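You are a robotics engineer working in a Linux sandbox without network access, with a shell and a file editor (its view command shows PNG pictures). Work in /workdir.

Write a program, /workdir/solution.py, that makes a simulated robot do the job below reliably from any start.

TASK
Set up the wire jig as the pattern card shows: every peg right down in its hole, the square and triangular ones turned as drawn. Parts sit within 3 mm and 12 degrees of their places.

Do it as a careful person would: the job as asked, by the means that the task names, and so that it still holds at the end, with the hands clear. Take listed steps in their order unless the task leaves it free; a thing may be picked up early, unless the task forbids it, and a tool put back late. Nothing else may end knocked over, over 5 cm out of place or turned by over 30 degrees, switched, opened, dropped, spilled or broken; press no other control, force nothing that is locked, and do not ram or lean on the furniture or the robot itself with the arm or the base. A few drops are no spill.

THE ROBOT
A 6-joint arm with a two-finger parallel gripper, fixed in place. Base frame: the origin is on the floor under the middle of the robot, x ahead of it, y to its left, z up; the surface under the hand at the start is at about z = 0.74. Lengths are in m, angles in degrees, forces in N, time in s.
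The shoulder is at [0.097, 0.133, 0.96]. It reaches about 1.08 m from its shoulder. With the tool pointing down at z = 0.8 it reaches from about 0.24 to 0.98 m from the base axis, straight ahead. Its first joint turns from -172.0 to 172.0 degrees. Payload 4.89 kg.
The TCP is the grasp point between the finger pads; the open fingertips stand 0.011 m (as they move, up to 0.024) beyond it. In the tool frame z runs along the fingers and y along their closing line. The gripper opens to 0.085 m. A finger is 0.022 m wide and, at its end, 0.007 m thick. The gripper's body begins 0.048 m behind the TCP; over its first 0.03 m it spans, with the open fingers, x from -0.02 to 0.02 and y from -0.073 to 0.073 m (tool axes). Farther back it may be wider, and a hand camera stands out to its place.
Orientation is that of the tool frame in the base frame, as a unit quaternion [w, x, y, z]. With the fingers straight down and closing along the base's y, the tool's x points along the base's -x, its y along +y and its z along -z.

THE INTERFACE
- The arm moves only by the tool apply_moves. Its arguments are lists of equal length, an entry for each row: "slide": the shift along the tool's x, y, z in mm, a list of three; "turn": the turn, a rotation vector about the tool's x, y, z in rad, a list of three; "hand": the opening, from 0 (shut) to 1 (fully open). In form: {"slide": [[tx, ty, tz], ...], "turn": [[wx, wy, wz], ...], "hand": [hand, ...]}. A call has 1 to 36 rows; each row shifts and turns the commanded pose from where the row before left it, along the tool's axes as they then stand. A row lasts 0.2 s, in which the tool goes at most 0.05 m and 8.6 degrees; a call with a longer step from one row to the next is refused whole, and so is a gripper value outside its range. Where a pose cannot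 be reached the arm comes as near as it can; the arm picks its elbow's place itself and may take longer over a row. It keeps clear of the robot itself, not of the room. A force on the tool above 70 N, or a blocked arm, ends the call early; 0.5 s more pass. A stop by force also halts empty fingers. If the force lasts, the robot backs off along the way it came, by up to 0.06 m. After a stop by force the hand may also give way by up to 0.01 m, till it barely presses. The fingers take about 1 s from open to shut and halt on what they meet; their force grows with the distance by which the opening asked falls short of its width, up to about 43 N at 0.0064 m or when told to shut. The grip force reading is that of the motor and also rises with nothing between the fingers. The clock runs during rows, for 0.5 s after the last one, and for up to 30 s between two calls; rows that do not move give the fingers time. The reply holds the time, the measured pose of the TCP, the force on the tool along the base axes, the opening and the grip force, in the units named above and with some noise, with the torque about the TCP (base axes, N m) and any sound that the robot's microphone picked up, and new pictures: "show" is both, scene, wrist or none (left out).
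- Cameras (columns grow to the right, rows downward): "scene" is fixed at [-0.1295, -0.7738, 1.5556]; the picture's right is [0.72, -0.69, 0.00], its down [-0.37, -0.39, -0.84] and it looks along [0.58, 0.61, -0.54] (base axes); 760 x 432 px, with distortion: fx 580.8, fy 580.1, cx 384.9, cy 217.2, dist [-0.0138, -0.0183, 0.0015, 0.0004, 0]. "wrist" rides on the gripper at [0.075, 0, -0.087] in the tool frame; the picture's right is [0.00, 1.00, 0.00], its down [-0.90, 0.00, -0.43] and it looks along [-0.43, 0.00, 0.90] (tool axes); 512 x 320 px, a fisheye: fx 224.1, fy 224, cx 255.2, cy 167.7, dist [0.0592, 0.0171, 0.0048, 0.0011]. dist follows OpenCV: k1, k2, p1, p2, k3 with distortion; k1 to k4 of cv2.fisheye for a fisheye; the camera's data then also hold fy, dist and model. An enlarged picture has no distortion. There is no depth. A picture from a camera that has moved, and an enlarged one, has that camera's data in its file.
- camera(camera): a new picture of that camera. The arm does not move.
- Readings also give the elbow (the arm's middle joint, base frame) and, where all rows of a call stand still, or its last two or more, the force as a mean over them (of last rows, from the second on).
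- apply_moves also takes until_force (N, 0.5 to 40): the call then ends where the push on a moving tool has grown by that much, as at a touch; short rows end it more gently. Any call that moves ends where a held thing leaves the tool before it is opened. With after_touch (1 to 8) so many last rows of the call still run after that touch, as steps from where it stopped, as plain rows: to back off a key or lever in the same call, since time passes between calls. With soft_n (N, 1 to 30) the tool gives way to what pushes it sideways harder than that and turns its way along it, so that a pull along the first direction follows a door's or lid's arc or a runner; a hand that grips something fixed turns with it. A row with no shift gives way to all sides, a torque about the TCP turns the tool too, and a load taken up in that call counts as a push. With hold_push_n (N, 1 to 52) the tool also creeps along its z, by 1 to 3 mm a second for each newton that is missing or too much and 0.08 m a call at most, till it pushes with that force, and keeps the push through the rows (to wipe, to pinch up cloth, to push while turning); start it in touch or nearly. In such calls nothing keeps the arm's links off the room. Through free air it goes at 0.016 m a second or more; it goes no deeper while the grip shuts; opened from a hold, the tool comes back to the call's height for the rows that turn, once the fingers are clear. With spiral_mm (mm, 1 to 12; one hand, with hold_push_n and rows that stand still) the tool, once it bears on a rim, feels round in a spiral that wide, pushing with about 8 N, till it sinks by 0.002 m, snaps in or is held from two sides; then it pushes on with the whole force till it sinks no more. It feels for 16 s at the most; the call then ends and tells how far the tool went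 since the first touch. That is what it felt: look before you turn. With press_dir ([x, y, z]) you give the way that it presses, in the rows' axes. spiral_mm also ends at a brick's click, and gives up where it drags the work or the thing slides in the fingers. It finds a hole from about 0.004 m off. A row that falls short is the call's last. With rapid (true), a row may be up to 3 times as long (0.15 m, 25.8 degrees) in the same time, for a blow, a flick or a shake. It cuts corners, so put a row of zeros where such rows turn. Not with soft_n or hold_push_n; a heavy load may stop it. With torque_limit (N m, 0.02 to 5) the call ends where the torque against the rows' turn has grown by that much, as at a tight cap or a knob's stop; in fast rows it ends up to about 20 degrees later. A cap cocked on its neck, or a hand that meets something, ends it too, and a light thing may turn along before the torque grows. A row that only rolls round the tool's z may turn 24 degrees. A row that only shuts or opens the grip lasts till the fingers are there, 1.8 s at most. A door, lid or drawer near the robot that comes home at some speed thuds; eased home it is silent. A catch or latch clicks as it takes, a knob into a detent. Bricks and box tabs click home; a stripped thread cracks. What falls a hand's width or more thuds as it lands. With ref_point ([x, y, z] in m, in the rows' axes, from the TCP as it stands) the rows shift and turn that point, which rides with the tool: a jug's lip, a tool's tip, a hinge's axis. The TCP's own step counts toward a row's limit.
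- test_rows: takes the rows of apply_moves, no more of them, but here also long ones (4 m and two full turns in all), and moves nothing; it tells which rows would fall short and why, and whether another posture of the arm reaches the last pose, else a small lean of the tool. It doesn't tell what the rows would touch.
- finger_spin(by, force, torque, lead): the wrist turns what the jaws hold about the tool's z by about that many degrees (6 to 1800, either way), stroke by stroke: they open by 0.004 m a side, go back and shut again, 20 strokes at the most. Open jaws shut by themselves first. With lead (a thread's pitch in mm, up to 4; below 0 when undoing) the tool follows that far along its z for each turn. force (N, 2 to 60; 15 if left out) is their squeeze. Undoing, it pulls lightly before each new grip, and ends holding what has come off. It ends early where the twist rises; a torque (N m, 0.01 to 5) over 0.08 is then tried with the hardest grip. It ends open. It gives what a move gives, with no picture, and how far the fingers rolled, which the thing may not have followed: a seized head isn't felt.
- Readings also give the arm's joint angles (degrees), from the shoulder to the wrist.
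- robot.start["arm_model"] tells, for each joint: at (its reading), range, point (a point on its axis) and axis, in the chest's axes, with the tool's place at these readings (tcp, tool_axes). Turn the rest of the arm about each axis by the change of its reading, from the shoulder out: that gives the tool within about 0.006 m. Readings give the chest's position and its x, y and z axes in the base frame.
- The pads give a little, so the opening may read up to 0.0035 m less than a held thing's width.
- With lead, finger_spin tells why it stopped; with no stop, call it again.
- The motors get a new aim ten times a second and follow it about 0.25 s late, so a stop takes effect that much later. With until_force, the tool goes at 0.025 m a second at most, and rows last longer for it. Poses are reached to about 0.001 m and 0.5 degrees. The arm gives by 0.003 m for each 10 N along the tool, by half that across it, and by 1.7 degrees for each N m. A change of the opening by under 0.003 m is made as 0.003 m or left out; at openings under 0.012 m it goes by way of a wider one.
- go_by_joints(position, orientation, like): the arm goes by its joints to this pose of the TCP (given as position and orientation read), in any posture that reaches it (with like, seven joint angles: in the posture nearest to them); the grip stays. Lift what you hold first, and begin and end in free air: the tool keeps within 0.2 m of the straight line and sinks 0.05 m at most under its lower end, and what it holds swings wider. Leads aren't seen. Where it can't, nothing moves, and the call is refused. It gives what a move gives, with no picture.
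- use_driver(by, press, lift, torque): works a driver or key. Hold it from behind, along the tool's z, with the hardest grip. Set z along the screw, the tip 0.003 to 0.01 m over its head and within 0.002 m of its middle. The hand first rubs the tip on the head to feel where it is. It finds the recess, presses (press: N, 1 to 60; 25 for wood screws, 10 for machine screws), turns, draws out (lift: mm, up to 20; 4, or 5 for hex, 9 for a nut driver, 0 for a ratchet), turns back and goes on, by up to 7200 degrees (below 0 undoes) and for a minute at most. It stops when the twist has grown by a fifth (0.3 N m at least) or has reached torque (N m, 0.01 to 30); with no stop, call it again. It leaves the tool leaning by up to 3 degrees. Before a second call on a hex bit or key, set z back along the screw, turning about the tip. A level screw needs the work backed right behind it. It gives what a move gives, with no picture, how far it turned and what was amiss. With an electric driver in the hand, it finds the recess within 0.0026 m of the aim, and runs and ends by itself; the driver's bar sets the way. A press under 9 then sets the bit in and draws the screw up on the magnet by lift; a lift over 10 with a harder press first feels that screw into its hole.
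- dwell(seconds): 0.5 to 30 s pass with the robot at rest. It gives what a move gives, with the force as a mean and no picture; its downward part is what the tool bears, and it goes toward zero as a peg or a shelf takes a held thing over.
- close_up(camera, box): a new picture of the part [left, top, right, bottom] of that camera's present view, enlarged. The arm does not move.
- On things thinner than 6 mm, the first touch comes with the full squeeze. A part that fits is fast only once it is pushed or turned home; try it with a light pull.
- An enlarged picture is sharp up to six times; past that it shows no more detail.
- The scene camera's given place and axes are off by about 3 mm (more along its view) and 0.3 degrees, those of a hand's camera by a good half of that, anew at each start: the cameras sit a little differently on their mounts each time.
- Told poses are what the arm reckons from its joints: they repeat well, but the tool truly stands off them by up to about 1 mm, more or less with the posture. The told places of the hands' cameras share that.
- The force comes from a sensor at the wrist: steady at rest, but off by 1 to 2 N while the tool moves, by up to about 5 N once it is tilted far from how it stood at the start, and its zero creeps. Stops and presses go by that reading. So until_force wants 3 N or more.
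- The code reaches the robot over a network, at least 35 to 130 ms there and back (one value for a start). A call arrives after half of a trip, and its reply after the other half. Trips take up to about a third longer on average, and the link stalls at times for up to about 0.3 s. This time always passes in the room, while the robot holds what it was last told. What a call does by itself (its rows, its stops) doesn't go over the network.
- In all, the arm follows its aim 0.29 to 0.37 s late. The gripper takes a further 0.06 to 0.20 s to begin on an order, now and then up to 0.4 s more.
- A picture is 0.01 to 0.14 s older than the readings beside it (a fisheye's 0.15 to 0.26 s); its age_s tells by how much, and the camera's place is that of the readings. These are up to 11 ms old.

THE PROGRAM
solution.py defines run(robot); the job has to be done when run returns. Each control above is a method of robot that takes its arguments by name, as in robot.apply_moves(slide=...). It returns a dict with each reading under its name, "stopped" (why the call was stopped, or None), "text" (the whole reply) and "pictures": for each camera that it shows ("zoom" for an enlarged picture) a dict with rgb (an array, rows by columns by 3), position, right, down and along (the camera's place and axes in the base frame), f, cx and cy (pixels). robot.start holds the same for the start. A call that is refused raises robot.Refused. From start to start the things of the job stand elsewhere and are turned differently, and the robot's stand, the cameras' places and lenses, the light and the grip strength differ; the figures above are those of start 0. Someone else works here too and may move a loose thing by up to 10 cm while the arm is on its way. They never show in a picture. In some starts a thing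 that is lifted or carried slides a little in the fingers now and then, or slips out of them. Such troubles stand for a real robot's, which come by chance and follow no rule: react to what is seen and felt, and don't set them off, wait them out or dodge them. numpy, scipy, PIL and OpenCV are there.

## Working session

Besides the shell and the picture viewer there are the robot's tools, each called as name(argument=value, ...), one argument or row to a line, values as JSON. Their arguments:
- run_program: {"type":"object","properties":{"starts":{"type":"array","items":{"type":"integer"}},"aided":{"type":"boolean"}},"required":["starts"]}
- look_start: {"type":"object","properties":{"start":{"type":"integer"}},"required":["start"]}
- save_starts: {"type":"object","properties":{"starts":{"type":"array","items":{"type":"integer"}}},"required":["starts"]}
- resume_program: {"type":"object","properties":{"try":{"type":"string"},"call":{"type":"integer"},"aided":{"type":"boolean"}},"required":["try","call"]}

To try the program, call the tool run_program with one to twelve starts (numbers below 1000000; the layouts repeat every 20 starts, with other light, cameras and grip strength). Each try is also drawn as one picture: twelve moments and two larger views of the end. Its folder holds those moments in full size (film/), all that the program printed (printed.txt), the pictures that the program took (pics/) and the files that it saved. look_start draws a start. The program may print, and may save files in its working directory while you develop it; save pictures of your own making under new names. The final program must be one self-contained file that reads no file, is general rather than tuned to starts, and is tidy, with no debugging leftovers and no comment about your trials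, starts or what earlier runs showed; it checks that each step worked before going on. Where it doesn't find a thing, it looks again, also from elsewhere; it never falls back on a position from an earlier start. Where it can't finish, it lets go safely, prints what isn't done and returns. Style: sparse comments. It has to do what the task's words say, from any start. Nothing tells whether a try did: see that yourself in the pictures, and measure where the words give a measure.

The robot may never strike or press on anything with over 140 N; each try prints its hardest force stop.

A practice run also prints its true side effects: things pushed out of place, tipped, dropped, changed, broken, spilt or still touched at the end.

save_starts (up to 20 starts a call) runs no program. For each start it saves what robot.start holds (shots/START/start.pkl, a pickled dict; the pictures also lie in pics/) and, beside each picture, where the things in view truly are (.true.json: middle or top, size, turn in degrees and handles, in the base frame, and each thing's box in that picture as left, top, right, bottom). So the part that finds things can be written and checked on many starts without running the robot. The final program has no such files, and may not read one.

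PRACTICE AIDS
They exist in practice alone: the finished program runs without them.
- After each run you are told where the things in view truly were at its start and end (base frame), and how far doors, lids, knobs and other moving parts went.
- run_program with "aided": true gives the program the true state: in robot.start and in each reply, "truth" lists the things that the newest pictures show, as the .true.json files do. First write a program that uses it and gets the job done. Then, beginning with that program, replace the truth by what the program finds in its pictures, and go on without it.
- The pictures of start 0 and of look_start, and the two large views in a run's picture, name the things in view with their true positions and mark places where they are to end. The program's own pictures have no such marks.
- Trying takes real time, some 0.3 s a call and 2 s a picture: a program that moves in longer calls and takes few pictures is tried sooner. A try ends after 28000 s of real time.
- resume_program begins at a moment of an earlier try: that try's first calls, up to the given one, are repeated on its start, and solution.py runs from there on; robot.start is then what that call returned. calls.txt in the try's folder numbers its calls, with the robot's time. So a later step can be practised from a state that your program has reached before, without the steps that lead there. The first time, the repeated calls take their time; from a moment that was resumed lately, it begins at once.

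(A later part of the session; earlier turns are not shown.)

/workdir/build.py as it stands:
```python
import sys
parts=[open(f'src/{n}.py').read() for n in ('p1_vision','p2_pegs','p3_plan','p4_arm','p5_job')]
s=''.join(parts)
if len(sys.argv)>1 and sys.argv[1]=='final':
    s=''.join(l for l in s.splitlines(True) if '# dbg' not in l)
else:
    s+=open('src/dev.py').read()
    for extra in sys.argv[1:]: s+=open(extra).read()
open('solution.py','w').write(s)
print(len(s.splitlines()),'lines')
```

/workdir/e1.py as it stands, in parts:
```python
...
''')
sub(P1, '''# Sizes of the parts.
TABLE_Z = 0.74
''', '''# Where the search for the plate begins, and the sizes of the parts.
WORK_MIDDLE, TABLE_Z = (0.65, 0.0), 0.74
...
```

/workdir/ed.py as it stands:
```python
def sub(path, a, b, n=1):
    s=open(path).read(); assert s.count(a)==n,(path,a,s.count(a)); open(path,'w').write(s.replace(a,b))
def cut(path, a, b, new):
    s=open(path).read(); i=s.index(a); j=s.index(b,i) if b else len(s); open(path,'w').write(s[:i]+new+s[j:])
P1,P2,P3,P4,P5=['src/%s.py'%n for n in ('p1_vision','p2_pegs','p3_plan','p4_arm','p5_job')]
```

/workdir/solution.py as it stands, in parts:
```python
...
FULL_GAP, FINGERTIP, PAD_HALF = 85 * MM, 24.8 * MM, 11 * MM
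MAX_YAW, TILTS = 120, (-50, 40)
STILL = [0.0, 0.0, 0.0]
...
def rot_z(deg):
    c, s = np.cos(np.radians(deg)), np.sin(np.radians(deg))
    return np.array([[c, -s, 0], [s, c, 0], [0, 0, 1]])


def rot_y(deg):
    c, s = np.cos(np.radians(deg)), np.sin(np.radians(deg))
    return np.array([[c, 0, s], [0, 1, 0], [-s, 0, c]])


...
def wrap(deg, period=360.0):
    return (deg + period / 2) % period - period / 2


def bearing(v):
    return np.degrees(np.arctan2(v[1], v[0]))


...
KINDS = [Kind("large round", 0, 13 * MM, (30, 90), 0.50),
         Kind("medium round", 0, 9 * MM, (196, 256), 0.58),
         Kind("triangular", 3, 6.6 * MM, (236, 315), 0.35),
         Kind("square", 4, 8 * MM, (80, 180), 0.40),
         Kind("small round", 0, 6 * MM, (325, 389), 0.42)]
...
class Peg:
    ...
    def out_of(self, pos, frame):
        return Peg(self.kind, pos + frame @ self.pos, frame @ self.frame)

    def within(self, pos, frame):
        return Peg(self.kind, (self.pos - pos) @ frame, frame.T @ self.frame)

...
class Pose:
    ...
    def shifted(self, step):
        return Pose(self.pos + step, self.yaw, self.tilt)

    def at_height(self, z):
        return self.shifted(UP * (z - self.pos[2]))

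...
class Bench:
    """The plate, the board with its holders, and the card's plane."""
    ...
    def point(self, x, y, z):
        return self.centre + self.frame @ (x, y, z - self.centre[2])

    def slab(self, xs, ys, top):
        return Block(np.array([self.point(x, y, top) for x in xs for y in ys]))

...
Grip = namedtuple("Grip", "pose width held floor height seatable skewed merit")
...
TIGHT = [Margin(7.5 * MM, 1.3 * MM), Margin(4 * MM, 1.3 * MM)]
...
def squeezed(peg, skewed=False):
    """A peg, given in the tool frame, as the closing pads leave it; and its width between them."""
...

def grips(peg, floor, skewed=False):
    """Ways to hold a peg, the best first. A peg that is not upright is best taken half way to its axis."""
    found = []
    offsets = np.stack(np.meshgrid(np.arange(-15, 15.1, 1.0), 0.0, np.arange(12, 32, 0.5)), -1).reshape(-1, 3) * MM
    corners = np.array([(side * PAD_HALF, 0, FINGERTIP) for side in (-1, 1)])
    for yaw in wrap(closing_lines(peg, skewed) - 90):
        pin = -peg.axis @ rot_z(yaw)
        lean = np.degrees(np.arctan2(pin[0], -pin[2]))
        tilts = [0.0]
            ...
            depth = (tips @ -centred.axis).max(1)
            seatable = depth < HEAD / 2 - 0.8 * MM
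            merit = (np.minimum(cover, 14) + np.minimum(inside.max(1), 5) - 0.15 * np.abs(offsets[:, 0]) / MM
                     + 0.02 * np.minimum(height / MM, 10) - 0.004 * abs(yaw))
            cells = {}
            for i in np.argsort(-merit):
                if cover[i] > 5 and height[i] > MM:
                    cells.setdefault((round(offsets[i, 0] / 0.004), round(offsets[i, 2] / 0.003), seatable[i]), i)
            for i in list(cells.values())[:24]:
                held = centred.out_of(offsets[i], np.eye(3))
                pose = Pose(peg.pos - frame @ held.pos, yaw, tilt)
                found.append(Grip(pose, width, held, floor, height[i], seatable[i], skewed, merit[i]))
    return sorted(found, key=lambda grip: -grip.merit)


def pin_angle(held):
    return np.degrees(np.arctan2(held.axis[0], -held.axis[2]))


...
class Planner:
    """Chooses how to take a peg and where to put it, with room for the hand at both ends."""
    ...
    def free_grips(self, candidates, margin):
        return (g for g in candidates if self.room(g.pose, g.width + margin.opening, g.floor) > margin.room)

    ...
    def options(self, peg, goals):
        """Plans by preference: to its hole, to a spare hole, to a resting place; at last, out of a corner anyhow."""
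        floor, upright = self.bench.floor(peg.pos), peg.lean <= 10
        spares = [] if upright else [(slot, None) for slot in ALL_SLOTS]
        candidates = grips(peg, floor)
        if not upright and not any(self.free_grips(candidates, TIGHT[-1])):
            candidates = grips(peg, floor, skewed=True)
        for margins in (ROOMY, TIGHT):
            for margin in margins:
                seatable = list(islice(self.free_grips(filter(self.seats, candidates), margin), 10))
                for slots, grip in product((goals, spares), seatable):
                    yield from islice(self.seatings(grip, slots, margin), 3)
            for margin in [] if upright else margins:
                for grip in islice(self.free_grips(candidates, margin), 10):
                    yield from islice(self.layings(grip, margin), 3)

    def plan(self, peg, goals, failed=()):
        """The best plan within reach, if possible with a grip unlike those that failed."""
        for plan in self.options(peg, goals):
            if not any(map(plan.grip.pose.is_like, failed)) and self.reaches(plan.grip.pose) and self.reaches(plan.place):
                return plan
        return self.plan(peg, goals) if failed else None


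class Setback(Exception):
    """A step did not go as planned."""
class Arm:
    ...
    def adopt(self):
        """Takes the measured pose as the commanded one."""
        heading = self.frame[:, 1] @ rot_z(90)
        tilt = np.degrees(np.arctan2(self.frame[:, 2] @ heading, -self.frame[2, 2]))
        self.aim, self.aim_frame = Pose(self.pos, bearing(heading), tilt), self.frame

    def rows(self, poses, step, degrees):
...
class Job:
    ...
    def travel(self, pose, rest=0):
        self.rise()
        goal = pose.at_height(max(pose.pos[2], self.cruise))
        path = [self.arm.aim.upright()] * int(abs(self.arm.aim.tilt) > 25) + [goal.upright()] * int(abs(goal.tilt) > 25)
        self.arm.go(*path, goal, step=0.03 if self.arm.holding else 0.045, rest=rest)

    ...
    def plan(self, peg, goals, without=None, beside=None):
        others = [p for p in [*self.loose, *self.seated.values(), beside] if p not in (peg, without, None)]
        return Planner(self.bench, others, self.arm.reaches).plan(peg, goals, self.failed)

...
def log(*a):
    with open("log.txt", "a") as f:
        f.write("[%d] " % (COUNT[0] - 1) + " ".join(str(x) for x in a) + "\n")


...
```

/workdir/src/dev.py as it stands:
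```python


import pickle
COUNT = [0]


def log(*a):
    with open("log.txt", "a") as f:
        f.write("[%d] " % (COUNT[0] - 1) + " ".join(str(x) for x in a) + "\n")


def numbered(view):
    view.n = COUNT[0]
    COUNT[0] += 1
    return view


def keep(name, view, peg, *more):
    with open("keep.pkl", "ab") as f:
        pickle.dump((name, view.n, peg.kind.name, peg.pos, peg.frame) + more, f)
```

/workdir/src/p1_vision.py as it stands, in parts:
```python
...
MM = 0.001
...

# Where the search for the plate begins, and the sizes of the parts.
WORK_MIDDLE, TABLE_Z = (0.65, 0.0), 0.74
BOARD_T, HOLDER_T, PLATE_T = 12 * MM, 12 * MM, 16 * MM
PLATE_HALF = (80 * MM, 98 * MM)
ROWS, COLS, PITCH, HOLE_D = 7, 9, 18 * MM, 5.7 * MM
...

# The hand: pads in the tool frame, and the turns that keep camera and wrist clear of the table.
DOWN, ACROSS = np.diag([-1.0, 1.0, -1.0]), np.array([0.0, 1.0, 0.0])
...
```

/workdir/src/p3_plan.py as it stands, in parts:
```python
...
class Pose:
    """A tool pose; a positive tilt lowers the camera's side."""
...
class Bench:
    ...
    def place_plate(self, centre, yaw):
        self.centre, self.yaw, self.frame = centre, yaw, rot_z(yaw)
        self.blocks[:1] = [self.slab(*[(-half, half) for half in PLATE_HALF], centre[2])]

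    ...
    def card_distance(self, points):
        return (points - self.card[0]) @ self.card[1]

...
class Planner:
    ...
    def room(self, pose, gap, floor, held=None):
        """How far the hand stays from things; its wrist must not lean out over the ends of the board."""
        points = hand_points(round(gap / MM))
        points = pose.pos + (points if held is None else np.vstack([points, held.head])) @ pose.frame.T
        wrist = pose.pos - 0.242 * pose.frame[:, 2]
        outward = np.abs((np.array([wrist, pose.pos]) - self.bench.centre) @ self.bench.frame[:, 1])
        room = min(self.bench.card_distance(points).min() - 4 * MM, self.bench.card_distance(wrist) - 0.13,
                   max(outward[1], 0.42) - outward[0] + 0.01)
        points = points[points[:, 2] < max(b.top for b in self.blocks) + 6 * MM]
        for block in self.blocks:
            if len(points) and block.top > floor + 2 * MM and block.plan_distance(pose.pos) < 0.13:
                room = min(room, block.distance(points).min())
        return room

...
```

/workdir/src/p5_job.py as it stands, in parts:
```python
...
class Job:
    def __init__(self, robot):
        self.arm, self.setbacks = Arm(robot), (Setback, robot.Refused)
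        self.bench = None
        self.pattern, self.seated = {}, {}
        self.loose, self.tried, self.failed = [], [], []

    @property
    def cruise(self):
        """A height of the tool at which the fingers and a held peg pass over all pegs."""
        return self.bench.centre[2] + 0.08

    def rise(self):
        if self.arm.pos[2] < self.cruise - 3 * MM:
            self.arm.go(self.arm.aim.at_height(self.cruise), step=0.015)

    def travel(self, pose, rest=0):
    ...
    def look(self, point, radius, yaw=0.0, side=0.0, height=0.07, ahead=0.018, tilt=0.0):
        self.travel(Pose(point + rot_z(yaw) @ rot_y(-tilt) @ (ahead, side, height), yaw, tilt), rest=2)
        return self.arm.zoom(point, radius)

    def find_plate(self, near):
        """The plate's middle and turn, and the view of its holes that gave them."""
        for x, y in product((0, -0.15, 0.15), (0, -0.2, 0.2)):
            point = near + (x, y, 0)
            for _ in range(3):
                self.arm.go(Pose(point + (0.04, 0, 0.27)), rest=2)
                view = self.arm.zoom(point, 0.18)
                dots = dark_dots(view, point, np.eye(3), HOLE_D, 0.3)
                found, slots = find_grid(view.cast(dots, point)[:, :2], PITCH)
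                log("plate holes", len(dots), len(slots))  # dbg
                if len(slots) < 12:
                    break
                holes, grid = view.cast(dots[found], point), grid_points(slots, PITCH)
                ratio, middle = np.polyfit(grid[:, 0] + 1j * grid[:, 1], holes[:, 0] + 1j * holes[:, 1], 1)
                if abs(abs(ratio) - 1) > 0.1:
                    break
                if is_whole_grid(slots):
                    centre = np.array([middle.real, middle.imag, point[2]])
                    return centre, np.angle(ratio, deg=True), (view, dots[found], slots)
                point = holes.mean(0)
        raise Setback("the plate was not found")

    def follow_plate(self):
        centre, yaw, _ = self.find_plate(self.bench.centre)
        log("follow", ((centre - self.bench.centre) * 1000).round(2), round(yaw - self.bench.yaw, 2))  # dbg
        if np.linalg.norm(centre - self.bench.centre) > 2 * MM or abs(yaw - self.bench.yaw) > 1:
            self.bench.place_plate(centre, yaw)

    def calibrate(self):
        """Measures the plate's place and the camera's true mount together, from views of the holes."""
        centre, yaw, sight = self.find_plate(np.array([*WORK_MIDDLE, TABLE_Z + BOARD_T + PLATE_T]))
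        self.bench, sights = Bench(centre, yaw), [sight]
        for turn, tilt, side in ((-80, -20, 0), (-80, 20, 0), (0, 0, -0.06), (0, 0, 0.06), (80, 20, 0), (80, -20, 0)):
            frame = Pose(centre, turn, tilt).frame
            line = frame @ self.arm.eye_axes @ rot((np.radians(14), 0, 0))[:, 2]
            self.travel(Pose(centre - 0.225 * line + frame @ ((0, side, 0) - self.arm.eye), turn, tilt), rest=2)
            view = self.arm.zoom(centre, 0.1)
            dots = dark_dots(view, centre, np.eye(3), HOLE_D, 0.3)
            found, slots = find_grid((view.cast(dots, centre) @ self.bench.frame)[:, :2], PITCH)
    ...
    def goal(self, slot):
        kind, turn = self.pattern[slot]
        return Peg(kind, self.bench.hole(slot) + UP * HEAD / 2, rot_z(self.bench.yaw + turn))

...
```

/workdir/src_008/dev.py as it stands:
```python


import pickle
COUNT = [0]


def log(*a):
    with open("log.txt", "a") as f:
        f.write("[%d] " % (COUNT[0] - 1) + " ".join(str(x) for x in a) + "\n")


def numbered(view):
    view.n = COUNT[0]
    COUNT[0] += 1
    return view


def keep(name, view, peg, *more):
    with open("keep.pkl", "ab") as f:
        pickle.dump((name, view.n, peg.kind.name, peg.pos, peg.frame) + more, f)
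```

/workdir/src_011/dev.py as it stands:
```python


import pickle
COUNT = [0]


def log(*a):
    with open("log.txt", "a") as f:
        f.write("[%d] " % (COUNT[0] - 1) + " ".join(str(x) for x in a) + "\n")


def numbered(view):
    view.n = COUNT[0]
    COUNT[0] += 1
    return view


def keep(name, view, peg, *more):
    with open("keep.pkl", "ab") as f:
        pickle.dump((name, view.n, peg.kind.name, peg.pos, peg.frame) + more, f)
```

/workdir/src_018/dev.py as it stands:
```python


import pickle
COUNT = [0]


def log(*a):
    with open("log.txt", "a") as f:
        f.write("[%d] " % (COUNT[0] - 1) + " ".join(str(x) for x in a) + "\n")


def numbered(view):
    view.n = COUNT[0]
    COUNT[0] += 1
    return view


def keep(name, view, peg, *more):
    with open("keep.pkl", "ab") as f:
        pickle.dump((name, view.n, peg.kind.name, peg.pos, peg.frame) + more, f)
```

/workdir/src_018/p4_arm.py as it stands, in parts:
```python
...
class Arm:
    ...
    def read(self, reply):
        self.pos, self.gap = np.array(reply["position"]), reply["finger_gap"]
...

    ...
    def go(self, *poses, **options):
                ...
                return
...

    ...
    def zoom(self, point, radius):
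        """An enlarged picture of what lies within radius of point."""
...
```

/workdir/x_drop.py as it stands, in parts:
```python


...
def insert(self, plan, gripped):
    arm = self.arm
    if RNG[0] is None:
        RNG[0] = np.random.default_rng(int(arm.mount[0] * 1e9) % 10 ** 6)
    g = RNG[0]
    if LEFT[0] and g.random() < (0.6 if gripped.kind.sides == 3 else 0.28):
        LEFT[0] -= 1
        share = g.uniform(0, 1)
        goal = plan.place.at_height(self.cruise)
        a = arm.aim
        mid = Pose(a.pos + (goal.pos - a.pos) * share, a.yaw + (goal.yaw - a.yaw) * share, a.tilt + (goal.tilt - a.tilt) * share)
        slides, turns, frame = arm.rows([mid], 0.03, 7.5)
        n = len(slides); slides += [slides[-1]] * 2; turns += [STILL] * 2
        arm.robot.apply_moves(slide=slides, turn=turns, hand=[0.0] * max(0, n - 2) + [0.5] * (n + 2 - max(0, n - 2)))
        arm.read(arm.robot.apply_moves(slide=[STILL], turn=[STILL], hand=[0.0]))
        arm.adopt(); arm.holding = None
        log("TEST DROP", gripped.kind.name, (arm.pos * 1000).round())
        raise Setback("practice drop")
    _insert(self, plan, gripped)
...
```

```bash
cd /workdir && cat > e2.py <<'EOF'
from ed import *
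sub(P1, '''# Where the search for the plate begins, and the sizes of the parts.
WORK_MIDDLE, TABLE_Z = (0.65, 0.0), 0.74
BOARD_T, HOLDER_T, PLATE_T = 12 * MM, 12 * MM, 16 * MM
''', '''# Sizes of the parts.
BOARD_T, HOLDER_T, PLATE_T = 12 * MM, 12 * MM, 16 * MM
''')
sub(P1, '''# The hand: pads''', '''# Where the search for the plate begins, and a height at which the hand and a held peg pass over all pegs.
AHEAD = np.array([0.65, 0.0, 0.74 + BOARD_T + PLATE_T])
CRUISE = AHEAD[2] + 0.08

# The hand: pads''')
cut(P5, "    @property\n    def cruise", "    def rise", "")
s=open(P5).read().replace("self.cruise","CRUISE"); open(P5,'w').write(s)
sub(P5, "self.find_plate(np.array([*WORK_MIDDLE, TABLE_Z + BOARD_T + PLATE_T]))", "self.find_plate(AHEAD)")
sub(P5, '''                self.arm.go(Pose(point + (0.04, 0, 0.27)), rest=2)
                view = self.arm.zoom(point, 0.18)
''', '''                view = self.look(point, 0.18, height=0.27, ahead=0.04)
''')
sub(P5, '''            self.bench.place_plate(centre, yaw)
''', '''            self.bench.place_plate(centre, yaw)
            self.seated = {slot: self.goal(slot) for slot in self.seated}
''')
s=open('x_drop.py').read().replace("self.cruise","CRUISE"); open('x_drop.py','w').write(s)
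EOF
python3 e2.py; grep -n "no plan" -B6 runs/017_start44/log.txt | cut -c1-200 | head -40; grep -n "chart\|card" runs/017_start44/log.txt | cut -c1-300; ls runs/017_start44/pics | tail -3; cat t7.py
```

```text
547-[105]    apply 10 {} [806.5 -84.  847.1] 0.0 [0.6, -0.5, 0.1] None
548-[106]    apply 4 {} [806.3  -4.1 847. ] 0.0 [0.6, 0.1, 0.2] None
549-[107]   leaning 53 against 56 lean 87
550-[107]    apply 15 {} [797.2   4.8 846.8] 0.0 [-0.3, -0.1, 0.0] None
551-[108]   pin contrast 1.09 facing 0.58
552-[108] peg medium round [797.9  -2.1 747.6] lean 90.0 pin 91 face 96.1 agree 0.56
553:[108]   no plan
554-[108]    apply 15 {} [815.3 -82.4 847.1] 0.0 [0.4, 0.2, -0.4] None
555-[109]    apply 4 {} [815.1  -1.6 846.5] 0.0 [-0.2, 0.1, -0.3] None
556-[110]   leaning 43 against 46 lean 90
557-[110]    apply 15 {} [796.4   4.  846.8] 0.0 [-0.5, -0.2, 0.1] None
558-[111]   pin contrast 0.75 facing 0.58
559-[111] peg medium round [797.1  -2.4 748.8] lean 90.0 pin 91 face 84.5 agree 0.57
560:[111]   no plan
--
581-[116]    apply 10 {} [806.2 -84.1 846.4] 0.0 [0.5, 0.0, 0.4] None
582-[117]    apply 4 {} [806.1  -4.4 846.4] 0.0 [0.4, 0.2, 0.2] None
583-[118]   leaning 55 against 57 lean 87
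584-[118]    apply 15 {} [797.    4.9 846.2] 0.0 [-0.2, -0.1, 0.7] None
585-[119]   pin contrast 0.96 facing 0.58
586-[119] peg medium round [797.5  -2.1 748.2] lean 90.0 pin 91 face 110.6 agree 0.57
587:[119]   no plan
588-[119]    apply 15 {} [814.9 -82.6 845.8] 0.0 [0.3, 0.3, 0.5] None
589-[120]    apply 4 {} [814.7  -2.3 846.1] 0.0 [0.3, -0.1, 0.6] None
590-[121]   leaning 41 against 43 lean 90
591-[121]    apply 15 {} [796.7   4.6 845.7] 0.0 [-0.1, -0.1, 0.5] None
592-[122]   pin contrast 0.66 facing 0.58
593-[122] peg medium round [797.5  -2.4 748.5] lean 90.0 pin 90 face 81.1 agree 0.59
594:[122]   no plan
--
615-[127]    apply 10 {} [805.6 -83.7 846. ] 0.0 [0.3, -0.2, 0.1] None
616-[128]    apply 4 {} [806.   -4.  845.9] 0.0 [0.2, -0.6, 0.1] None
617-[129]   leaning 45 against 47 lean 90
618-[129]    apply 15 {} [797.1   4.9 846.2] 0.0 [-0.5, 0.2, 0.6] None
619-[130]   pin contrast 0.99 facing 0.58
620-[130] peg medium round [797.6  -2.2 748.1] lean 90.0 pin 90 face 80.7 agree 0.60
621:[130]   no plan
622-[130]    apply 15 {} [815.  -82.3 845.8] 0.0 [-0.1, 0.5, 0.0] None
623-[131]    apply 4 {} [815.1  -2.4 845.4] 0.0 [0.5, -0.3, -0.1] None
624-[132]   leaning 41 against 41 lean 89
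17:[8] card pitch 0.025612084568058937
18:[8] card [0.24549385 0.0613713  0.09186245] [-8.67165566e-01 -8.32642987e-04  4.98019264e-01] 13
22:[11] chart [[[169.0, 407.0], [-157.0, -398.0]], [[80.0, -293.0], [-77.0, -148.0]], [[80.0, 147.0], [-79.0, 294.0]]]
640_zoom.png
642_zoom.json
642_zoom.png
from rp import *
import sys
ims=[]
for a in sys.argv[1:]:
    n,i=a.split(':'); r=Run(n)
    for e in kept(n):
        if e[0]=='hand' and e[1]==int(i):
            g=Peg(K[e[2][:2]],e[3],e[4]); F=e[5]; v=r.view(e[1]); h=fit_held_peg(v,g,F[:,1])[0]
            print(a,((h.pos-g.pos)@F/MM).round(2),np.degrees(np.arccos(min(1,h.axis@g.axis))).round(1))
            im=draw(v,[g,h],None,None,z=2); maskim(v,g.kind,im,2)
            for p,c in ((g,(255,255,255)),(h,(0,255,255))): cv2.circle(im,(v.project(p.tip)*2).astype(int),3,c,-1)
            c=(v.project(g.pos)*2).astype(int); c=np.clip(c,260,len(im)-260)
            ims.append(im[c[1]-260:c[1]+260,c[0]-260:c[0]+260])
mont(ims,'v/a.png',3)
```

```bash
cd /workdir && cat > e3.py <<'EOF'
from ed import *
sub(P3, '''def pin_angle(held):''', '''def corner_grips(peg, floor):
    """Ways to fish a lying peg out of a groove by its ends, with one corner of each fingertip; the deepest first."""
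    found = []
    for yaw, tilt in product(wrap(bearing(peg.axis) + np.array([90, -90])), TILTS):
        frame = Pose(peg.pos, yaw, tilt).frame
        centred, width = squeezed(peg.within(peg.pos, frame), skewed=True)
        for aside, above in product(np.arange(-4, 5) * MM, np.arange(4) * MM) if abs(yaw) <= MAX_YAW else []:
            offset = (np.sign(tilt) * PAD_HALF, 0, FINGERTIP) - (aside, 0, above) @ rot_z(yaw).T @ frame
            held = centred.out_of(offset, np.eye(3))
            pose = Pose(peg.pos - frame @ held.pos, yaw, tilt)
            found.append(Grip(pose, width, held, floor, 0.5 * MM, False, True, -np.hypot(aside, 1.5 * above)))
    return sorted(found, key=lambda grip: -grip.merit)


def pin_angle(held):''')
sub(P3, '''            candidates = grips(peg, floor, skewed=True)
''', '''            candidates = grips(peg, floor, skewed=True) + corner_grips(peg, max(floor, self.bench.board_z))
''')
EOF
python3 e3.py
cat > x_groove.py <<'EOF'


DONE = {}
_insert = Job.insert
def insert(self, plan, gripped):
    arm, bench = self.arm, self.bench
    name = gripped.kind.name
    if name not in DONE and len(self.seated) >= 0:
        DONE[name] = 1
        y = -0.16 + 0.08 * (len(DONE) - 1)
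        start = Pose(bench.point(0.167, y - 0.02, CRUISE))
        self.travel(start)
        low = start.at_height(0.805)
        arm.go(low, step=0.01)
        slides, turns, frame = arm.rows([low.shifted(np.array([0, 0.07, 0]))], 0.016, 7.5)
        arm.robot.apply_moves(slide=slides, turn=turns, hand=[(arm.gap + 0.008) / FULL_GAP] * len(slides))
        arm.read(arm.robot.apply_moves(slide=[[0, 0, -40]], turn=[STILL], hand=[0.3]))
        arm.adopt(); arm.holding = None; arm.opening = 0.3 * FULL_GAP
        log("TEST DROP", name, (arm.pos * 1000).round())
        raise Setback("practice drop")
    _insert(self, plan, gripped)
Job.insert = insert
EOF
python3 build.py x_groove.py && cat > t11.py <<'EOF'
import os; os.chdir('/tmp')
import sys; sys.path.insert(0,'/workdir')
from solution import *
b=Bench(np.array([0.6255,-0.04,0.768]),0.0)
b.card=(b.centre+[0.2455,0.06,0.0919],np.array([-0.867,0,0.498]))
b.board=b.slab((-0.157,0.169),(-0.4,0.4),b.board_z); b.blocks[1:]=[b.board]
for k,x,z in ((1,0.172,0.748),(1,0.170,0.749),(4,0.166,0.746),(4,0.1726,0.746),(3,0.168,0.749),(0,0.171,0.757),(2,0.169,0.749)):
    p=Peg(KINDS[k],b.point(x,0.03,z),rot_z(91)@rot_y(90))
    pl=Planner(b,[],lambda p:True).plan(p,[((3,4),0)])
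    if pl is None: print(k,x,z,None); continue
    g=pl.grip; c=g.pose.pos+g.pose.frame@(np.sign(g.pose.tilt)*PAD_HALF,0,FINGERTIP)
    print(k,x,z,'yaw %.0f tilt %.0f'%(g.pose.yaw,g.pose.tilt),g.skewed,((c-p.pos)*1000).round(1),'gap',pl.gap,pl.place.pos.round(3),pl.place.yaw,pl.place.tilt)
EOF
OMP_NUM_THREADS=1 python3 t11.py
```

```text
1343 lines
1 0.172 0.748 None
1 0.17 0.749 yaw 1 tilt 40 True [-3.9 -4.8  2. ] gap 0.041499999999999995 [ 0.515 -0.053  0.79 ] 0 0.0
4 0.166 0.746 yaw 1 tilt 40 True [-3.9 -4.8  1. ] gap 0.041499999999999995 [ 0.514 -0.053  0.786] 0 0.0
4 0.1726 0.746 None
3 0.168 0.749 yaw 1 tilt 40 True [-3.9 -4.8  2. ] gap 0.041499999999999995 [ 0.515 -0.053  0.792] 0 0.0
0 0.171 0.757 yaw 1 tilt 40 True [-2.9 -4.8  1. ] gap 0.041499999999999995 [ 0.515 -0.053  0.792] 0 0.0
2 0.169 0.749 yaw 1 tilt 40 True [-3.9 -4.8  0. ] gap 0.041499999999999995 [ 0.513 -0.053  0.791] 0 0.0
```

```bash
cd /workdir && python3 - <<'EOF'
from ed import *
sub(P3, "self.bench.card_distance(points).min() - 4 * MM", "self.bench.card_distance(points).min() - 2 * MM")
sub(P3, "np.arange(-4, 5) * MM, np.arange(4) * MM", "np.arange(-5, 6) * MM, np.arange(4) * MM")
EOF
python3 build.py x_groove.py && OMP_NUM_THREADS=1 python3 t11.py
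```

```text
1343 lines
1 0.172 0.748 yaw 1 tilt 40 True [-4.9 -4.8  1. ] gap 0.041499999999999995 [ 0.513 -0.053  0.79 ] 0 0.0
1 0.17 0.749 yaw 1 tilt 40 True [-3.9 -4.8  1. ] gap 0.041499999999999995 [ 0.514 -0.053  0.789] 0 0.0
4 0.166 0.746 yaw 1 tilt 40 True [-1.9 -4.8  1. ] gap 0.041499999999999995 [ 0.516 -0.053  0.785] 0 0.0
4 0.1726 0.746 yaw 1 tilt 40 True [-4.9 -4.8  2. ] gap 0.037 [ 0.514 -0.053  0.788] 0 0.0
3 0.168 0.749 yaw 1 tilt 40 True [-1.9 -4.8  1. ] gap 0.041499999999999995 [ 0.516 -0.053  0.79 ] 0 0.0
0 0.171 0.757 yaw 1 tilt 0 False [-2.9 -4.8 -2.3] gap 0.041499999999999995 [ 0.503 -0.053  0.788] 0 0.0
2 0.169 0.749 yaw 1 tilt 40 True [-2.9 -4.8  1. ] gap 0.041499999999999995 [ 0.515 -0.053  0.791] 0 0.0
```

run_program(
  starts=[81,82,83],
)

```text
start 81: the program ran to its end; ended at 990 s after 680 calls; force stops 0; side effects: none; picture: runs/019_start81/film.png
truly, at the start (base frame, m): large round peg middle [0.625, -0.26, 0.769], turned -90.0 degrees; medium round peg middle [0.625, 0.13, 0.769], turned -90.0 degrees; medium round peg middle [0.68, -0.21, 0.769], turned -90.0 degrees; medium round peg middle [0.57, 0.23, 0.769], turned -90.0 degrees; square peg middle [0.579, 0.086, 0.767], turned 41.0 degrees; square peg middle [0.641, -0.38, 0.767], turned 7.0 degrees; triangular peg middle [0.622, 0.178, 0.769], turned -60.0 degrees; small round peg middle [0.57, -0.21, 0.769], turned -90.0 degrees; small round peg middle [0.68, 0.13, 0.769], turned -90.0 degrees; small round peg middle [0.57, -0.26, 0.769], turned -90.0 degrees; small round peg middle [0.57, 0.18, 0.769], turned -90.0 degrees; small round peg middle [0.68, -0.26, 0.769], turned -90.0 degrees; small round peg middle [0.625, 0.23, 0.769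], turned -90.0 degrees; steel peg plate middle [0.625, -0.04, 0.76], turned -90.0 degrees; grey project board middle [0.625, -0.04, 0.752], turned -90.0 degrees
truly, at the end (base frame, m): large round peg middle [0.794, -0.131, 0.753], turned -90.0 degrees; medium round peg middle [0.607, 0.015, 0.773], turned -60.0 degrees; medium round peg middle [0.607, -0.094, 0.773], turned -90.0 degrees; medium round peg middle [0.795, -0.054, 0.752], turned -88.0 degrees; square peg middle [0.661, -0.004, 0.773], turned 0.0 degrees; square peg middle [0.797, -0.234, 0.748], turned 36.0 degrees; triangular peg middle [0.796, 0.018, 0.755], turned -91.0 degrees; small round peg middle [0.571, -0.076, 0.773], turned -90.0 degrees; small round peg middle [0.571, -0.004, 0.773], turned -90.0 degrees; small round peg middle [0.643, -0.111, 0.773], turned -90.0 degrees; small round peg middle [0.643, 0.032, 0.773], turned -91.0 degrees; small round peg middle [0.679, -0.112, 0.773], turned -90.0 degrees; small round peg middle [0.679, 0.032, 0.773], turned -91.0 degrees; steel peg plate middle [0.625, -0.04, 0.76], turned -90.0 degrees; grey project board middle [0.625, -0.04, 0.752], turned -90.0 degrees; pattern card middle [0.9, -0.019, 0.873], turned -89.0 degrees
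Setback: practice drop
Setback: practice drop
Setback: practice drop
Setback: practice drop
Setback: practice drop
Not done: no peg in E4, E7, E1, G6

start 82: the program ran to its end; ended at 1019 s after 692 calls; force stops 0; side effects: none; picture: runs/019_start82/film.png
truly, at the start (base frame, m): large round peg middle [0.725, -0.36, 0.769], turned -90.0 degrees; medium round peg middle [0.725, 0.03, 0.769], turned -90.0 degrees; medium round peg middle [0.858, -0.267, 0.767], turned 81.0 degrees; medium round peg middle [0.67, 0.13, 0.769], turned -90.0 degrees; square peg middle [0.67, 0.03, 0.769], turned -45.0 degrees; square peg middle [0.754, -0.451, 0.767], turned 72.0 degrees; triangular peg middle [0.722, 0.079, 0.769], turned -60.0 degrees; small round peg middle [0.67, -0.31, 0.769], turned -90.0 degrees; small round peg middle [0.78, 0.03, 0.769], turned -90.0 degrees; small round peg middle [0.67, -0.36, 0.769], turned -90.0 degrees; small round peg middle [0.67, 0.08, 0.769], turned -90.0 degrees; small round peg middle [0.78, -0.36, 0.769], turned -90.0 degrees; small round peg middle [0.725, 0.13, 0.769], turned -90.0 degrees; steel peg plate middle [0.725, -0.14, 0.76], turned -90.0 degrees; grey project board middle [0.725, -0.14, 0.752], turned -90.0 degrees
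truly, at the end (base frame, m): large round peg middle [0.725, -0.14, 0.773], turned 171.0 degrees; medium round peg middle [0.779, -0.139, 0.773], turned -58.0 degrees; medium round peg middle [0.894, -0.319, 0.753], turned 85.0 degrees; medium round peg middle [0.707, -0.085, 0.773], turned -90.0 degrees; square peg middle [0.761, -0.103, 0.773], turned -89.0 degrees; square peg middle [0.895, -0.245, 0.753], turned 128.0 degrees; triangular peg middle [0.673, -0.142, 0.773], turned 31.0 degrees; small round peg middle [0.671, -0.175, 0.773], turned -60.0 degrees; small round peg middle [0.671, -0.103, 0.773], turned -120.0 degrees; small round peg middle [0.743, -0.211, 0.773], turned -90.0 degrees; small round peg middle [0.743, -0.067, 0.773], turned -90.0 degrees; small round peg middle [0.779, -0.211, 0.773], turned -90.0 degrees; small round peg middle [0.779, -0.067, 0.773], turned -90.0 degrees; steel peg plate middle [0.725, -0.14, 0.76], turned -90.0 degrees; grey project board middle [0.725, -0.14, 0.752], turned -90.0 degrees; pattern card middle [0.997, -0.14, 0.873], turned -90.0 degrees
Setback: practice drop
Setback: practice drop
Setback: practice drop
Setback: practice drop
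Setback: practice drop
Not done: no peg in H3, G6

start 83: the program ran to its end; ended at 1091 s after 677 calls; force stops 0; side effects: none; picture: runs/019_start83/film.png
truly, at the start (base frame, m): large round peg middle [0.675, -0.31, 0.769], turned -90.0 degrees; medium round peg middle [0.675, 0.08, 0.769], turned -90.0 degrees; medium round peg middle [0.73, -0.26, 0.769], turned -90.0 degrees; medium round peg middle [0.62, 0.18, 0.769], turned -90.0 degrees; square peg middle [0.62, 0.08, 0.769], turned -45.0 degrees; square peg middle [0.666, -0.417, 0.767], turned 158.0 degrees; triangular peg middle [0.672, 0.129, 0.769], turned -60.0 degrees; small round peg middle [0.62, -0.26, 0.769], turned -90.0 degrees; small round peg middle [0.73, 0.08, 0.769], turned -90.0 degrees; small round peg middle [0.62, -0.31, 0.769], turned -90.0 degrees; small round peg middle [0.62, 0.13, 0.769], turned -90.0 degrees; small round peg middle [0.73, -0.31, 0.769], turned -90.0 degrees; small round peg middle [0.675, 0.18, 0.769], turned -90.0 degrees
truly, at the end (base frame, m): large round peg middle [0.675, -0.09, 0.773], turned -83.0 degrees; medium round peg middle [0.656, -0.036, 0.773], turned -58.0 degrees; medium round peg middle [0.657, -0.144, 0.773], turned -107.0 degrees; medium round peg middle [0.844, -0.109, 0.753], turned -91.0 degrees; square peg middle [0.711, -0.054, 0.773], turned 0.0 degrees; square peg middle [0.845, -0.271, 0.753], turned 130.0 degrees; triangular peg middle [0.842, -0.033, 0.754], turned -83.0 degrees; small round peg middle [0.621, -0.126, 0.773], turned -90.0 degrees; small round peg middle [0.621, -0.054, 0.773], turned -90.0 degrees; small round peg middle [0.693, -0.162, 0.773], turned -90.0 degrees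; small round peg middle [0.693, -0.018, 0.773], turned -90.0 degrees; small round peg middle [0.729, -0.162, 0.773], turned -90.0 degrees; small round peg middle [0.729, -0.018, 0.773], turned -90.0 degrees; steel peg plate middle [0.675, -0.09, 0.76], turned -90.0 degrees; grey project board middle [0.675, -0.09, 0.752], turned -90.0 degrees; pattern card middle [0.947, -0.09, 0.873], turned -90.0 degrees
Setback: practice drop
Setback: practice drop
Setback: practice drop
Setback: practice drop
Setback: practice drop
Not done: no peg in E7, E1, G6
```

```bash
cd /workdir && for s in 81 82 83; do echo "=== $s"; grep -v "apply\|holes\|seated?\|survey\|in hand\|  down\|  in \|pin contrast\|cal " runs/019_start$s/log.txt | awk '/ peg / && $5+0>0 {} {print}' | grep -A3 "follow\|peg .*\[ *\(79\|89\|84\)[0-9]\." | grep -v "^--" | cut -c1-130 | head -34; done
```

```text
=== 81
[14] follow [-0.14  0.18  0.  ] 0.01
[19]   leaning 21 against 23 lean 92
[19] peg square [ 798.3 -236.6  747.3] lean 89.9 pin 126 face 13.8 agree 0.78
[19]   no plan
[21] peg square [577.8  87.2 770.8] lean 0.2 pin -4 face -4.0 agree 1.00
[21]   plan grip yaw 86 tilt 0 place yaw 45 tilt 0 C6 gap 28.0
[27] follow [-0.18 -0.03  0.  ] 0.02
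[34]   leaning 12 against 75 lean 32
[34] peg large round [ 795.8 -130.1  757.3] lean 32.4 pin 178 face 0.9 agree 0.97
[34]   no plan
[36] peg medium round [568.9 231.2 773.8] lean 0.5 pin 34 face 0.4 agree 0.85
[36]   plan grip yaw 0 tilt 0 place yaw 0 tilt 0 B3 gap 30.0
[37] follow [-0.16  0.16  0.  ] 0.01
[44]   leaning 22 against 54 lean 39
[44] peg medium round [797.6 -52.6 755.4] lean 38.9 pin 179 face -2.3 agree 0.89
[44]   no plan
[46] peg medium round [623.9 131.5 773.1] lean 0.5 pin 39 face 10.7 agree 0.88
[46]   plan grip yaw -30 tilt 0 place yaw 0 tilt 0 B3 gap 29.9
[57] follow [-0.23  0.26  0.  ] -0.01
[64]   leaning 10 against 83 lean 31
[64] peg triangular [801.2  18.9 756. ] lean 31.3 pin 175 face 0.6 agree 0.98
[64]   no plan
[67] follow [-0.02 -0.02  0.  ] -0.01
[74] peg small round [790.4 105.4 759. ] lean 0.3 pin 39 face -4.8 agree 0.94
[74]   plan grip yaw 0 tilt 0 place yaw 0 tilt 0 A7 gap 24.0
[74]   floor felt at -0.2
[74]   grip gap 11.9 of 12.0 [-3.4  0.  19.2]
[104] peg large round [ 796.  -130.4  756.5] lean 32.7 pin 177 face 4.8 agree 0.98
[104]   no plan
[106]   leaning 19 against 58 lean 37
[106] peg medium round [797.5 -53.2 753.8] lean 37.5 pin 180 face 0.4 agree 0.98
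[106]   no plan
[108]   leaning 8 against 82 lean 33
[108] peg triangular [800.6  18.9 755.7] lean 32.5 pin 173 face -0.1 agree 0.95
=== 82
[14] follow [-0.51 -0.37  0.  ] -0.02
[19]   leaning 28 against 66 lean 29
[19] peg medium round [ 895.4 -318.6  757.5] lean 29.3 pin 176 face -22.1 agree 0.88
[19]   no plan
[21] peg square [ 753.1 -451.   771.1] lean 0.2 pin -8 face 27.2 agree 1.00
[21]   plan grip yaw -63 tilt 0 place yaw -45 tilt 0 G6 gap 28.0
[22] follow [-0.67 -0.29  0.  ] 0.01
[27]   leaning 6 against 73 lean 33
[27] peg square [ 896.1 -245.9  757.3] lean 32.7 pin 156 face 4.4 agree 0.87
[27]   no plan
[29] peg large round [ 724.2 -360.2  773. ] lean 0.1 pin -76 face -3.6 agree 1.01
[29]   plan grip yaw 0 tilt 0 place yaw 0 tilt 0 E4 gap 37.9
[30] follow [-0.59 -0.4   0.  ] -0.01
[35]   leaning 18 against 70 lean 25
[35] peg large round [ 892.3 -157.8  762.3] lean 25.0 pin 148 face -65.2 agree 0.90
[35]   plan grip yaw -2 tilt 0 place yaw -90 tilt 0 None gap 41.4
[35]   grip gap 26.5 of 29.4 [-5.9 -0.1 16.6]
[37] peg large round [ 606.7 -173.8  764.4] lean 89.8 pin 88 face -91.2 agree 0.92
[53] follow [-0.72 -0.15  0.  ] 0.02
[60]   leaning 11 against 62 lean 85
[60] peg triangular [892.8 -62.9 752.6] lean 94.6 pin -95 face 179.6 agree 0.95
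[60]   plan grip yaw -5 tilt 40 place yaw 0 tilt 0 None gap 42.1
[60]   floor felt at -2.7
[60]   grip gap 20.5 of 30.1 [ 7.1  4.4 28.9]
[77] follow [-0.68 -0.09  0.  ] 0.01
[84] peg small round [890.7   3.9 759.8] lean 0.4 pin 23 face 0.9 agree 0.87
[84]   plan grip yaw 0 tilt 0 place yaw 0 tilt 0 A7 gap 24.0
[84]   grip gap 11.9 of 12.0 [-2.6  0.  20.7]
[89] peg small round [ 669.4 -359.7  773.3] lean 0.0 pin -152 face -0.9 agree 0.99
[114] peg medium round [ 896.  -319.1  757.5] lean 30.1 pin 174 face -52.1 agree 0.87
[114]   no plan
[116]   leaning 4 against 71 lean 35
[116] peg square [ 896.8 -246.2  756.8] lean 34.6 pin 155 face 1.5 agree 0.88
[116]   no plan
=== 83
[14] follow [0.11 0.15 0.  ] -0.01
[19]   leaning 10 against 53 lean 32
[19] peg square [ 847.6 -273.5  758.2] lean 31.7 pin -177 face -0.5 agree 0.93
[19]   no plan
[21] peg large round [ 675.3 -312.2  774. ] lean 0.2 pin -8 face 0.6 agree 1.00
[21]   plan grip yaw 0 tilt 0 place yaw 0 tilt 0 E4 gap 38.0
[22] follow [0.21 0.02 0.  ] -0.01
[27]   leaning 10 against 57 lean 12
[27] peg large round [ 842.5 -192.3  760. ] lean 12.3 pin -179 face -1.0 agree 0.96
[27]   plan grip yaw 1 tilt 0 place yaw 0 tilt 12 E4 gap 38.0
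[27]   grip gap 25.5 of 26.0 [-3.2  0.  19.8]
[29]   spiral [ 0.75  1.08 -0.5 ]
[33] follow [0.21 0.07 0.  ] -0.02
[40]   leaning 30 against 68 lean 28
[40] peg medium round [ 847.7 -111.1  758.3] lean 27.8 pin -176 face 22.5 agree 0.76
[40]   no plan
[42] peg medium round [676.2  78.2 773. ] lean 0.4 pin 50 face 11.0 agree 0.84
[42]   plan grip yaw -30 tilt 0 place yaw 0 tilt 0 B3 gap 30.0
[53] follow [-0.11  0.32  0.  ] -0.08
[60]   leaning 15 against 74 lean 38
[60] peg triangular [848.8 -34.4 756.7] lean 38.3 pin -163 face -2.2 agree 0.73
[60]   no plan
[62] peg square [620.9  78.  773.2] lean 0.1 pin -116 face -0.4 agree 0.99
[62]   plan grip yaw -0 tilt 0 place yaw 45 tilt 0 C6 gap 28.0
[68] follow [-0.01  0.1   0.  ] 0.05
[75]   leaning 16 against 43 lean 6
[75] peg small round [841.2  45.5 759.7] lean 5.9 pin 24 face 7.4 agree 0.85
[75]   plan grip yaw 0 tilt 0 place yaw 0 tilt -5 A7 gap 24.0
[75]   floor felt at 0.4
[75]   grip gap 12.2 of 12.0 [-3.4 -0.  18.7]
[105] peg medium round [ 847.6 -111.1  757.7] lean 30.1 pin -176 face -6.6 agree 0.83
[105]   no plan
[107]   leaning 12 against 72 lean 38
[107] peg triangular [849.  -34.3 756.2] lean 38.1 pin -160 face -2.6 agree 0.74
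```

```bash
cd /workdir && python3 - <<'EOF'
from ed import *
sub(P3, "def grips(peg, floor, skewed=False):", "def grips(peg, floor, skewed=False, count=24):")
sub(P3, "list(cells.values())[:24]", "list(cells.values())[:count]")
sub(P3, '''        if not upright and not any(self.free_grips(candidates, TIGHT[-1])):
            candidates = grips(peg, floor, skewed=True) + corner_grips(peg, max(floor, self.bench.board_z))
''', '''        if not any(self.free_grips(candidates, TIGHT[-1])):
            rim = max(floor, self.bench.board_z)
            candidates = grips(peg, rim, count=None) + grips(peg, floor, skewed=True) + corner_grips(peg, rim)
''')
EOF
cat > t11.py <<'EOF'
import os,time; os.chdir('/tmp')
import sys; sys.path.insert(0,'/workdir')
from solution import *
b=Bench(np.array([0.6255,-0.04,0.768]),0.0)
b.card=(b.centre+[0.2455,0.06,0.0919],np.array([-0.867,0,0.498]))
b.board=b.slab((-0.157,0.169),(-0.4,0.4),b.board_z); b.blocks[1:]=[b.board]
for k,x,z,lean,pin in ((1,0.172,0.748,90,91),(4,0.166,0.746,90,91),(3,0.173,0.7473,90,126),(0,0.1705,0.757,32,178),(1,0.172,0.7545,38,179),(2,0.1757,0.756,31,175),(1,0.170,0.7575,29,176),(3,0.171,0.757,33,156),(3,0.1725,0.758,32,-177),(2,0.174,0.7567,38,-163),(4,0.171,0.754,35,180),(4,0.169,0.749,90,140),(4,0.169,0.752,70,0),(1,0.169,0.754,80,10),(4,0.172,0.752,150,0)):
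    p=Peg(KINDS[k],b.point(x,0.03,z),rot_z(pin+180)@rot_y(lean))
    t=time.time();pl=Planner(b,[],lambda p:True).plan(p,[((3,4),0)]);t=time.time()-t
    if pl is None: print(k,x,z,lean,pin,None,'%.1fs'%t); continue
    g=pl.grip; c=g.pose.pos+g.pose.frame@(np.sign(g.pose.tilt)*PAD_HALF,0,FINGERTIP)
    print(k,x,z,lean,pin,'yaw %.0f tilt %.0f'%(g.pose.yaw,g.pose.tilt),g.skewed,((c-p.pos)*1000).round(1),'merit %.1f gap %.1f'%(g.merit,pl.gap*1000),pl.slot,round(pl.place.yaw),round(pl.place.tilt),'%.1fs'%t)
EOF
python3 build.py x_groove.py && OMP_NUM_THREADS=1 python3 t11.py
```

```text
1344 lines
1 0.172 0.748 90 91 yaw 1 tilt 40 True [-4.1  4.7  2. ] merit -0.0 gap 41.5 None 0 0 0.3s
4 0.166 0.746 90 91 yaw 1 tilt 40 True [-2.1  4.7  0. ] merit -0.0 gap 41.5 None 0 0 0.0s
3 0.173 0.7473 90 126 None 0.5s
0 0.1705 0.757 32 178 yaw -2 tilt 0 False [-3.   0.1  1.2] merit 11.0 gap 38.0 (3, 4) -90 32 0.1s
1 0.172 0.7545 38 179 yaw -1 tilt 0 False [-3.   0.1  1.2] merit 10.3 gap 30.0 (3, 4) -90 38 0.1s
2 0.1757 0.756 31 175 None 0.5s
1 0.17 0.7575 29 176 yaw -4 tilt 0 False [-6.   0.4 -0.8] merit 11.7 gap 30.0 (3, 4) -90 29 0.1s
3 0.171 0.757 33 156 yaw -24 tilt 0 False [-5.5  2.4  0.2] merit 9.3 gap 20.0 (3, 4) -90 33 0.4s
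3 0.1725 0.758 32 -177 yaw 3 tilt 0 False [-6.  -0.3  0.2] merit 9.7 gap 28.0 (3, 4) 90 32 0.1s
2 0.174 0.7567 38 -163 None 0.6s
4 0.171 0.754 35 180 yaw 0 tilt 0 False [-6.   0.   0.7] merit 7.9 gap 24.0 (3, 4) -90 35 0.1s
4 0.169 0.749 90 140 None 0.5s
4 0.169 0.752 70 0 None 0.6s
1 0.169 0.754 80 10 yaw 10 tilt 0 False [-10.8  -1.9  -0.8] merit 9.1 gap 30.0 None 90 10 0.1s
4 0.172 0.752 150 0 None 0.7s
```

```bash
cd /workdir && python3 - <<'EOF'
from ed import *
cut(P3, "def corner_grips", "def pin_angle", '''def corner_grips(peg, floor, yaw):
    """Ways to fish a peg out of the groove at the card's foot with a corner of each fingertip, the deepest first."""
    frame = Pose(peg.pos, yaw, TILTS[1]).frame
    centred, width = squeezed(peg.within(peg.pos, frame), skewed=True)
    found = []
    for back in np.arange(11) * MM:
        held = centred.out_of((PAD_HALF, 0, FINGERTIP) + back * rot_z(yaw)[:, 0] @ frame, np.eye(3))
        found.append(Grip(Pose(peg.pos - frame @ held.pos, yaw, TILTS[1]), width, held, floor, 0.5 * MM, False, True, 0))
    return found


''')
sub(P3, '''            candidates = grips(peg, rim, count=None) + grips(peg, floor, skewed=True) + corner_grips(peg, rim)
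''', '''            candidates = (grips(peg, rim, count=None) + grips(peg, floor, skewed=True)
                          + corner_grips(peg, rim, self.bench.yaw))
''')
EOF
python3 build.py x_groove.py && OMP_NUM_THREADS=1 python3 t11.py
```

```text
1342 lines
1 0.172 0.748 90 91 yaw 0 tilt 40 True [-7.   4.7  0. ] merit 0.0 gap 41.6 None 0 0 0.2s
4 0.166 0.746 90 91 yaw 0 tilt 40 True [-2.   4.7  0. ] merit 0.0 gap 41.6 None 0 0 0.1s
3 0.173 0.7473 90 126 yaw 0 tilt 40 True [-8.   1.7  0. ] merit 0.0 gap 40.2 None 0 0 0.2s
0 0.1705 0.757 32 178 yaw -2 tilt 0 False [-3.   0.1  1.2] merit 11.0 gap 38.0 (3, 4) -90 32 0.1s
1 0.172 0.7545 38 179 yaw -1 tilt 0 False [-3.   0.1  1.2] merit 10.3 gap 30.0 (3, 4) -90 38 0.1s
2 0.1757 0.756 31 175 yaw 0 tilt 40 True [-6.  -0.4  0. ] merit 0.0 gap 34.2 None 90 0 0.2s
1 0.17 0.7575 29 176 yaw -4 tilt 0 False [-6.   0.4 -0.8] merit 11.7 gap 30.0 (3, 4) -90 29 0.1s
3 0.171 0.757 33 156 yaw 0 tilt 40 True [-1.  0.  0.] merit 0.0 gap 35.6 None 90 0 0.2s
3 0.1725 0.758 32 -177 yaw 3 tilt 0 False [-6.  -0.3  0.2] merit 9.7 gap 28.0 (3, 4) 90 32 0.1s
2 0.174 0.7567 38 -163 yaw 0 tilt 40 True [-4.   1.3  0. ] merit 0.0 gap 35.8 None 90 0 0.2s
4 0.171 0.754 35 180 yaw 0 tilt 0 False [-6.   0.   0.7] merit 7.9 gap 24.0 (3, 4) -90 35 0.1s
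4 0.169 0.749 90 140 yaw 0 tilt 40 True [-3.   1.1  0. ] merit 0.0 gap 34.9 None 0 0 0.2s
4 0.169 0.752 70 0 yaw 0 tilt 40 True [-2.  0.  0.] merit 0.0 gap 24.0 None 90 0 0.2s
1 0.169 0.754 80 10 yaw 10 tilt 0 False [-10.8  -1.9  -0.8] merit 9.1 gap 30.0 None 90 10 0.1s
4 0.172 0.752 150 0 yaw 0 tilt 40 True [-5.  0.  0.] merit 0.0 gap 24.0 None 90 0 0.3s
```

```bash
cd /workdir && python3 - <<'EOF'
from ed import *
sub(P3, '''            candidates = (grips(peg, rim, count=None) + grips(peg, floor, skewed=True)
                          + corner_grips(peg, rim, self.bench.yaw))
''', '''            candidates = grips(peg, rim, count=None) + grips(peg, floor, skewed=True)
            if self.bench.card_distance(peg.pos) < 0.03:
                candidates += corner_grips(peg, rim, self.bench.yaw)
''')
s=open('x_groove.py').read()
s=s.replace("start = Pose(bench.point(0.167, y - 0.02, CRUISE))","g = np.random.default_rng(int(abs(arm.mount[0]) * 1e9) % 10 ** 6 + len(DONE))\n        start = Pose(bench.point(g.uniform(0.163, 0.182), y - 0.03, CRUISE))")
s=s.replace("low = start.at_height(0.805)","low = start.at_height(g.uniform(0.812, 0.84))")
s=s.replace("np.array([0, 0.07, 0]))], 0.016, 7.5)","np.array([0, 0.11, 0]))], g.uniform(0.02, 0.035), 7.5)")
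s=s.replace("y = -0.16 + 0.08 * (len(DONE) - 1)","y = -0.22 + 0.075 * (len(DONE) - 1)")
open('x_groove.py','w').write(s)
EOF
python3 build.py x_groove.py
cat > gl.sh <<'EOF'
for d in "$@"; do echo "=== $d"; grep -v "apply\|holes\|seated?\|survey\|in hand\|  down\|  in \|pin contrast\|cal \|leaning\|follow" runs/$d/log.txt | python3 -c "
import sys,re
L=sys.stdin.read().splitlines(); px=[float(re.search(r'rms \S+ \[ ?(\S+)',l).group(1)) for l in L if 'mount' in l][0]*1000
on=False
for l in L:
    m=re.search(r'peg .*\[ *(\d+\.\d*)',l)
    if m: on=float(m.group(1))-px>155
    if on or ('SETBACK' in l and 'practice' not in l) or 'examine failed' in l: print(l[:125])
" | head -40; done
EOF
```

```text
1344 lines
```

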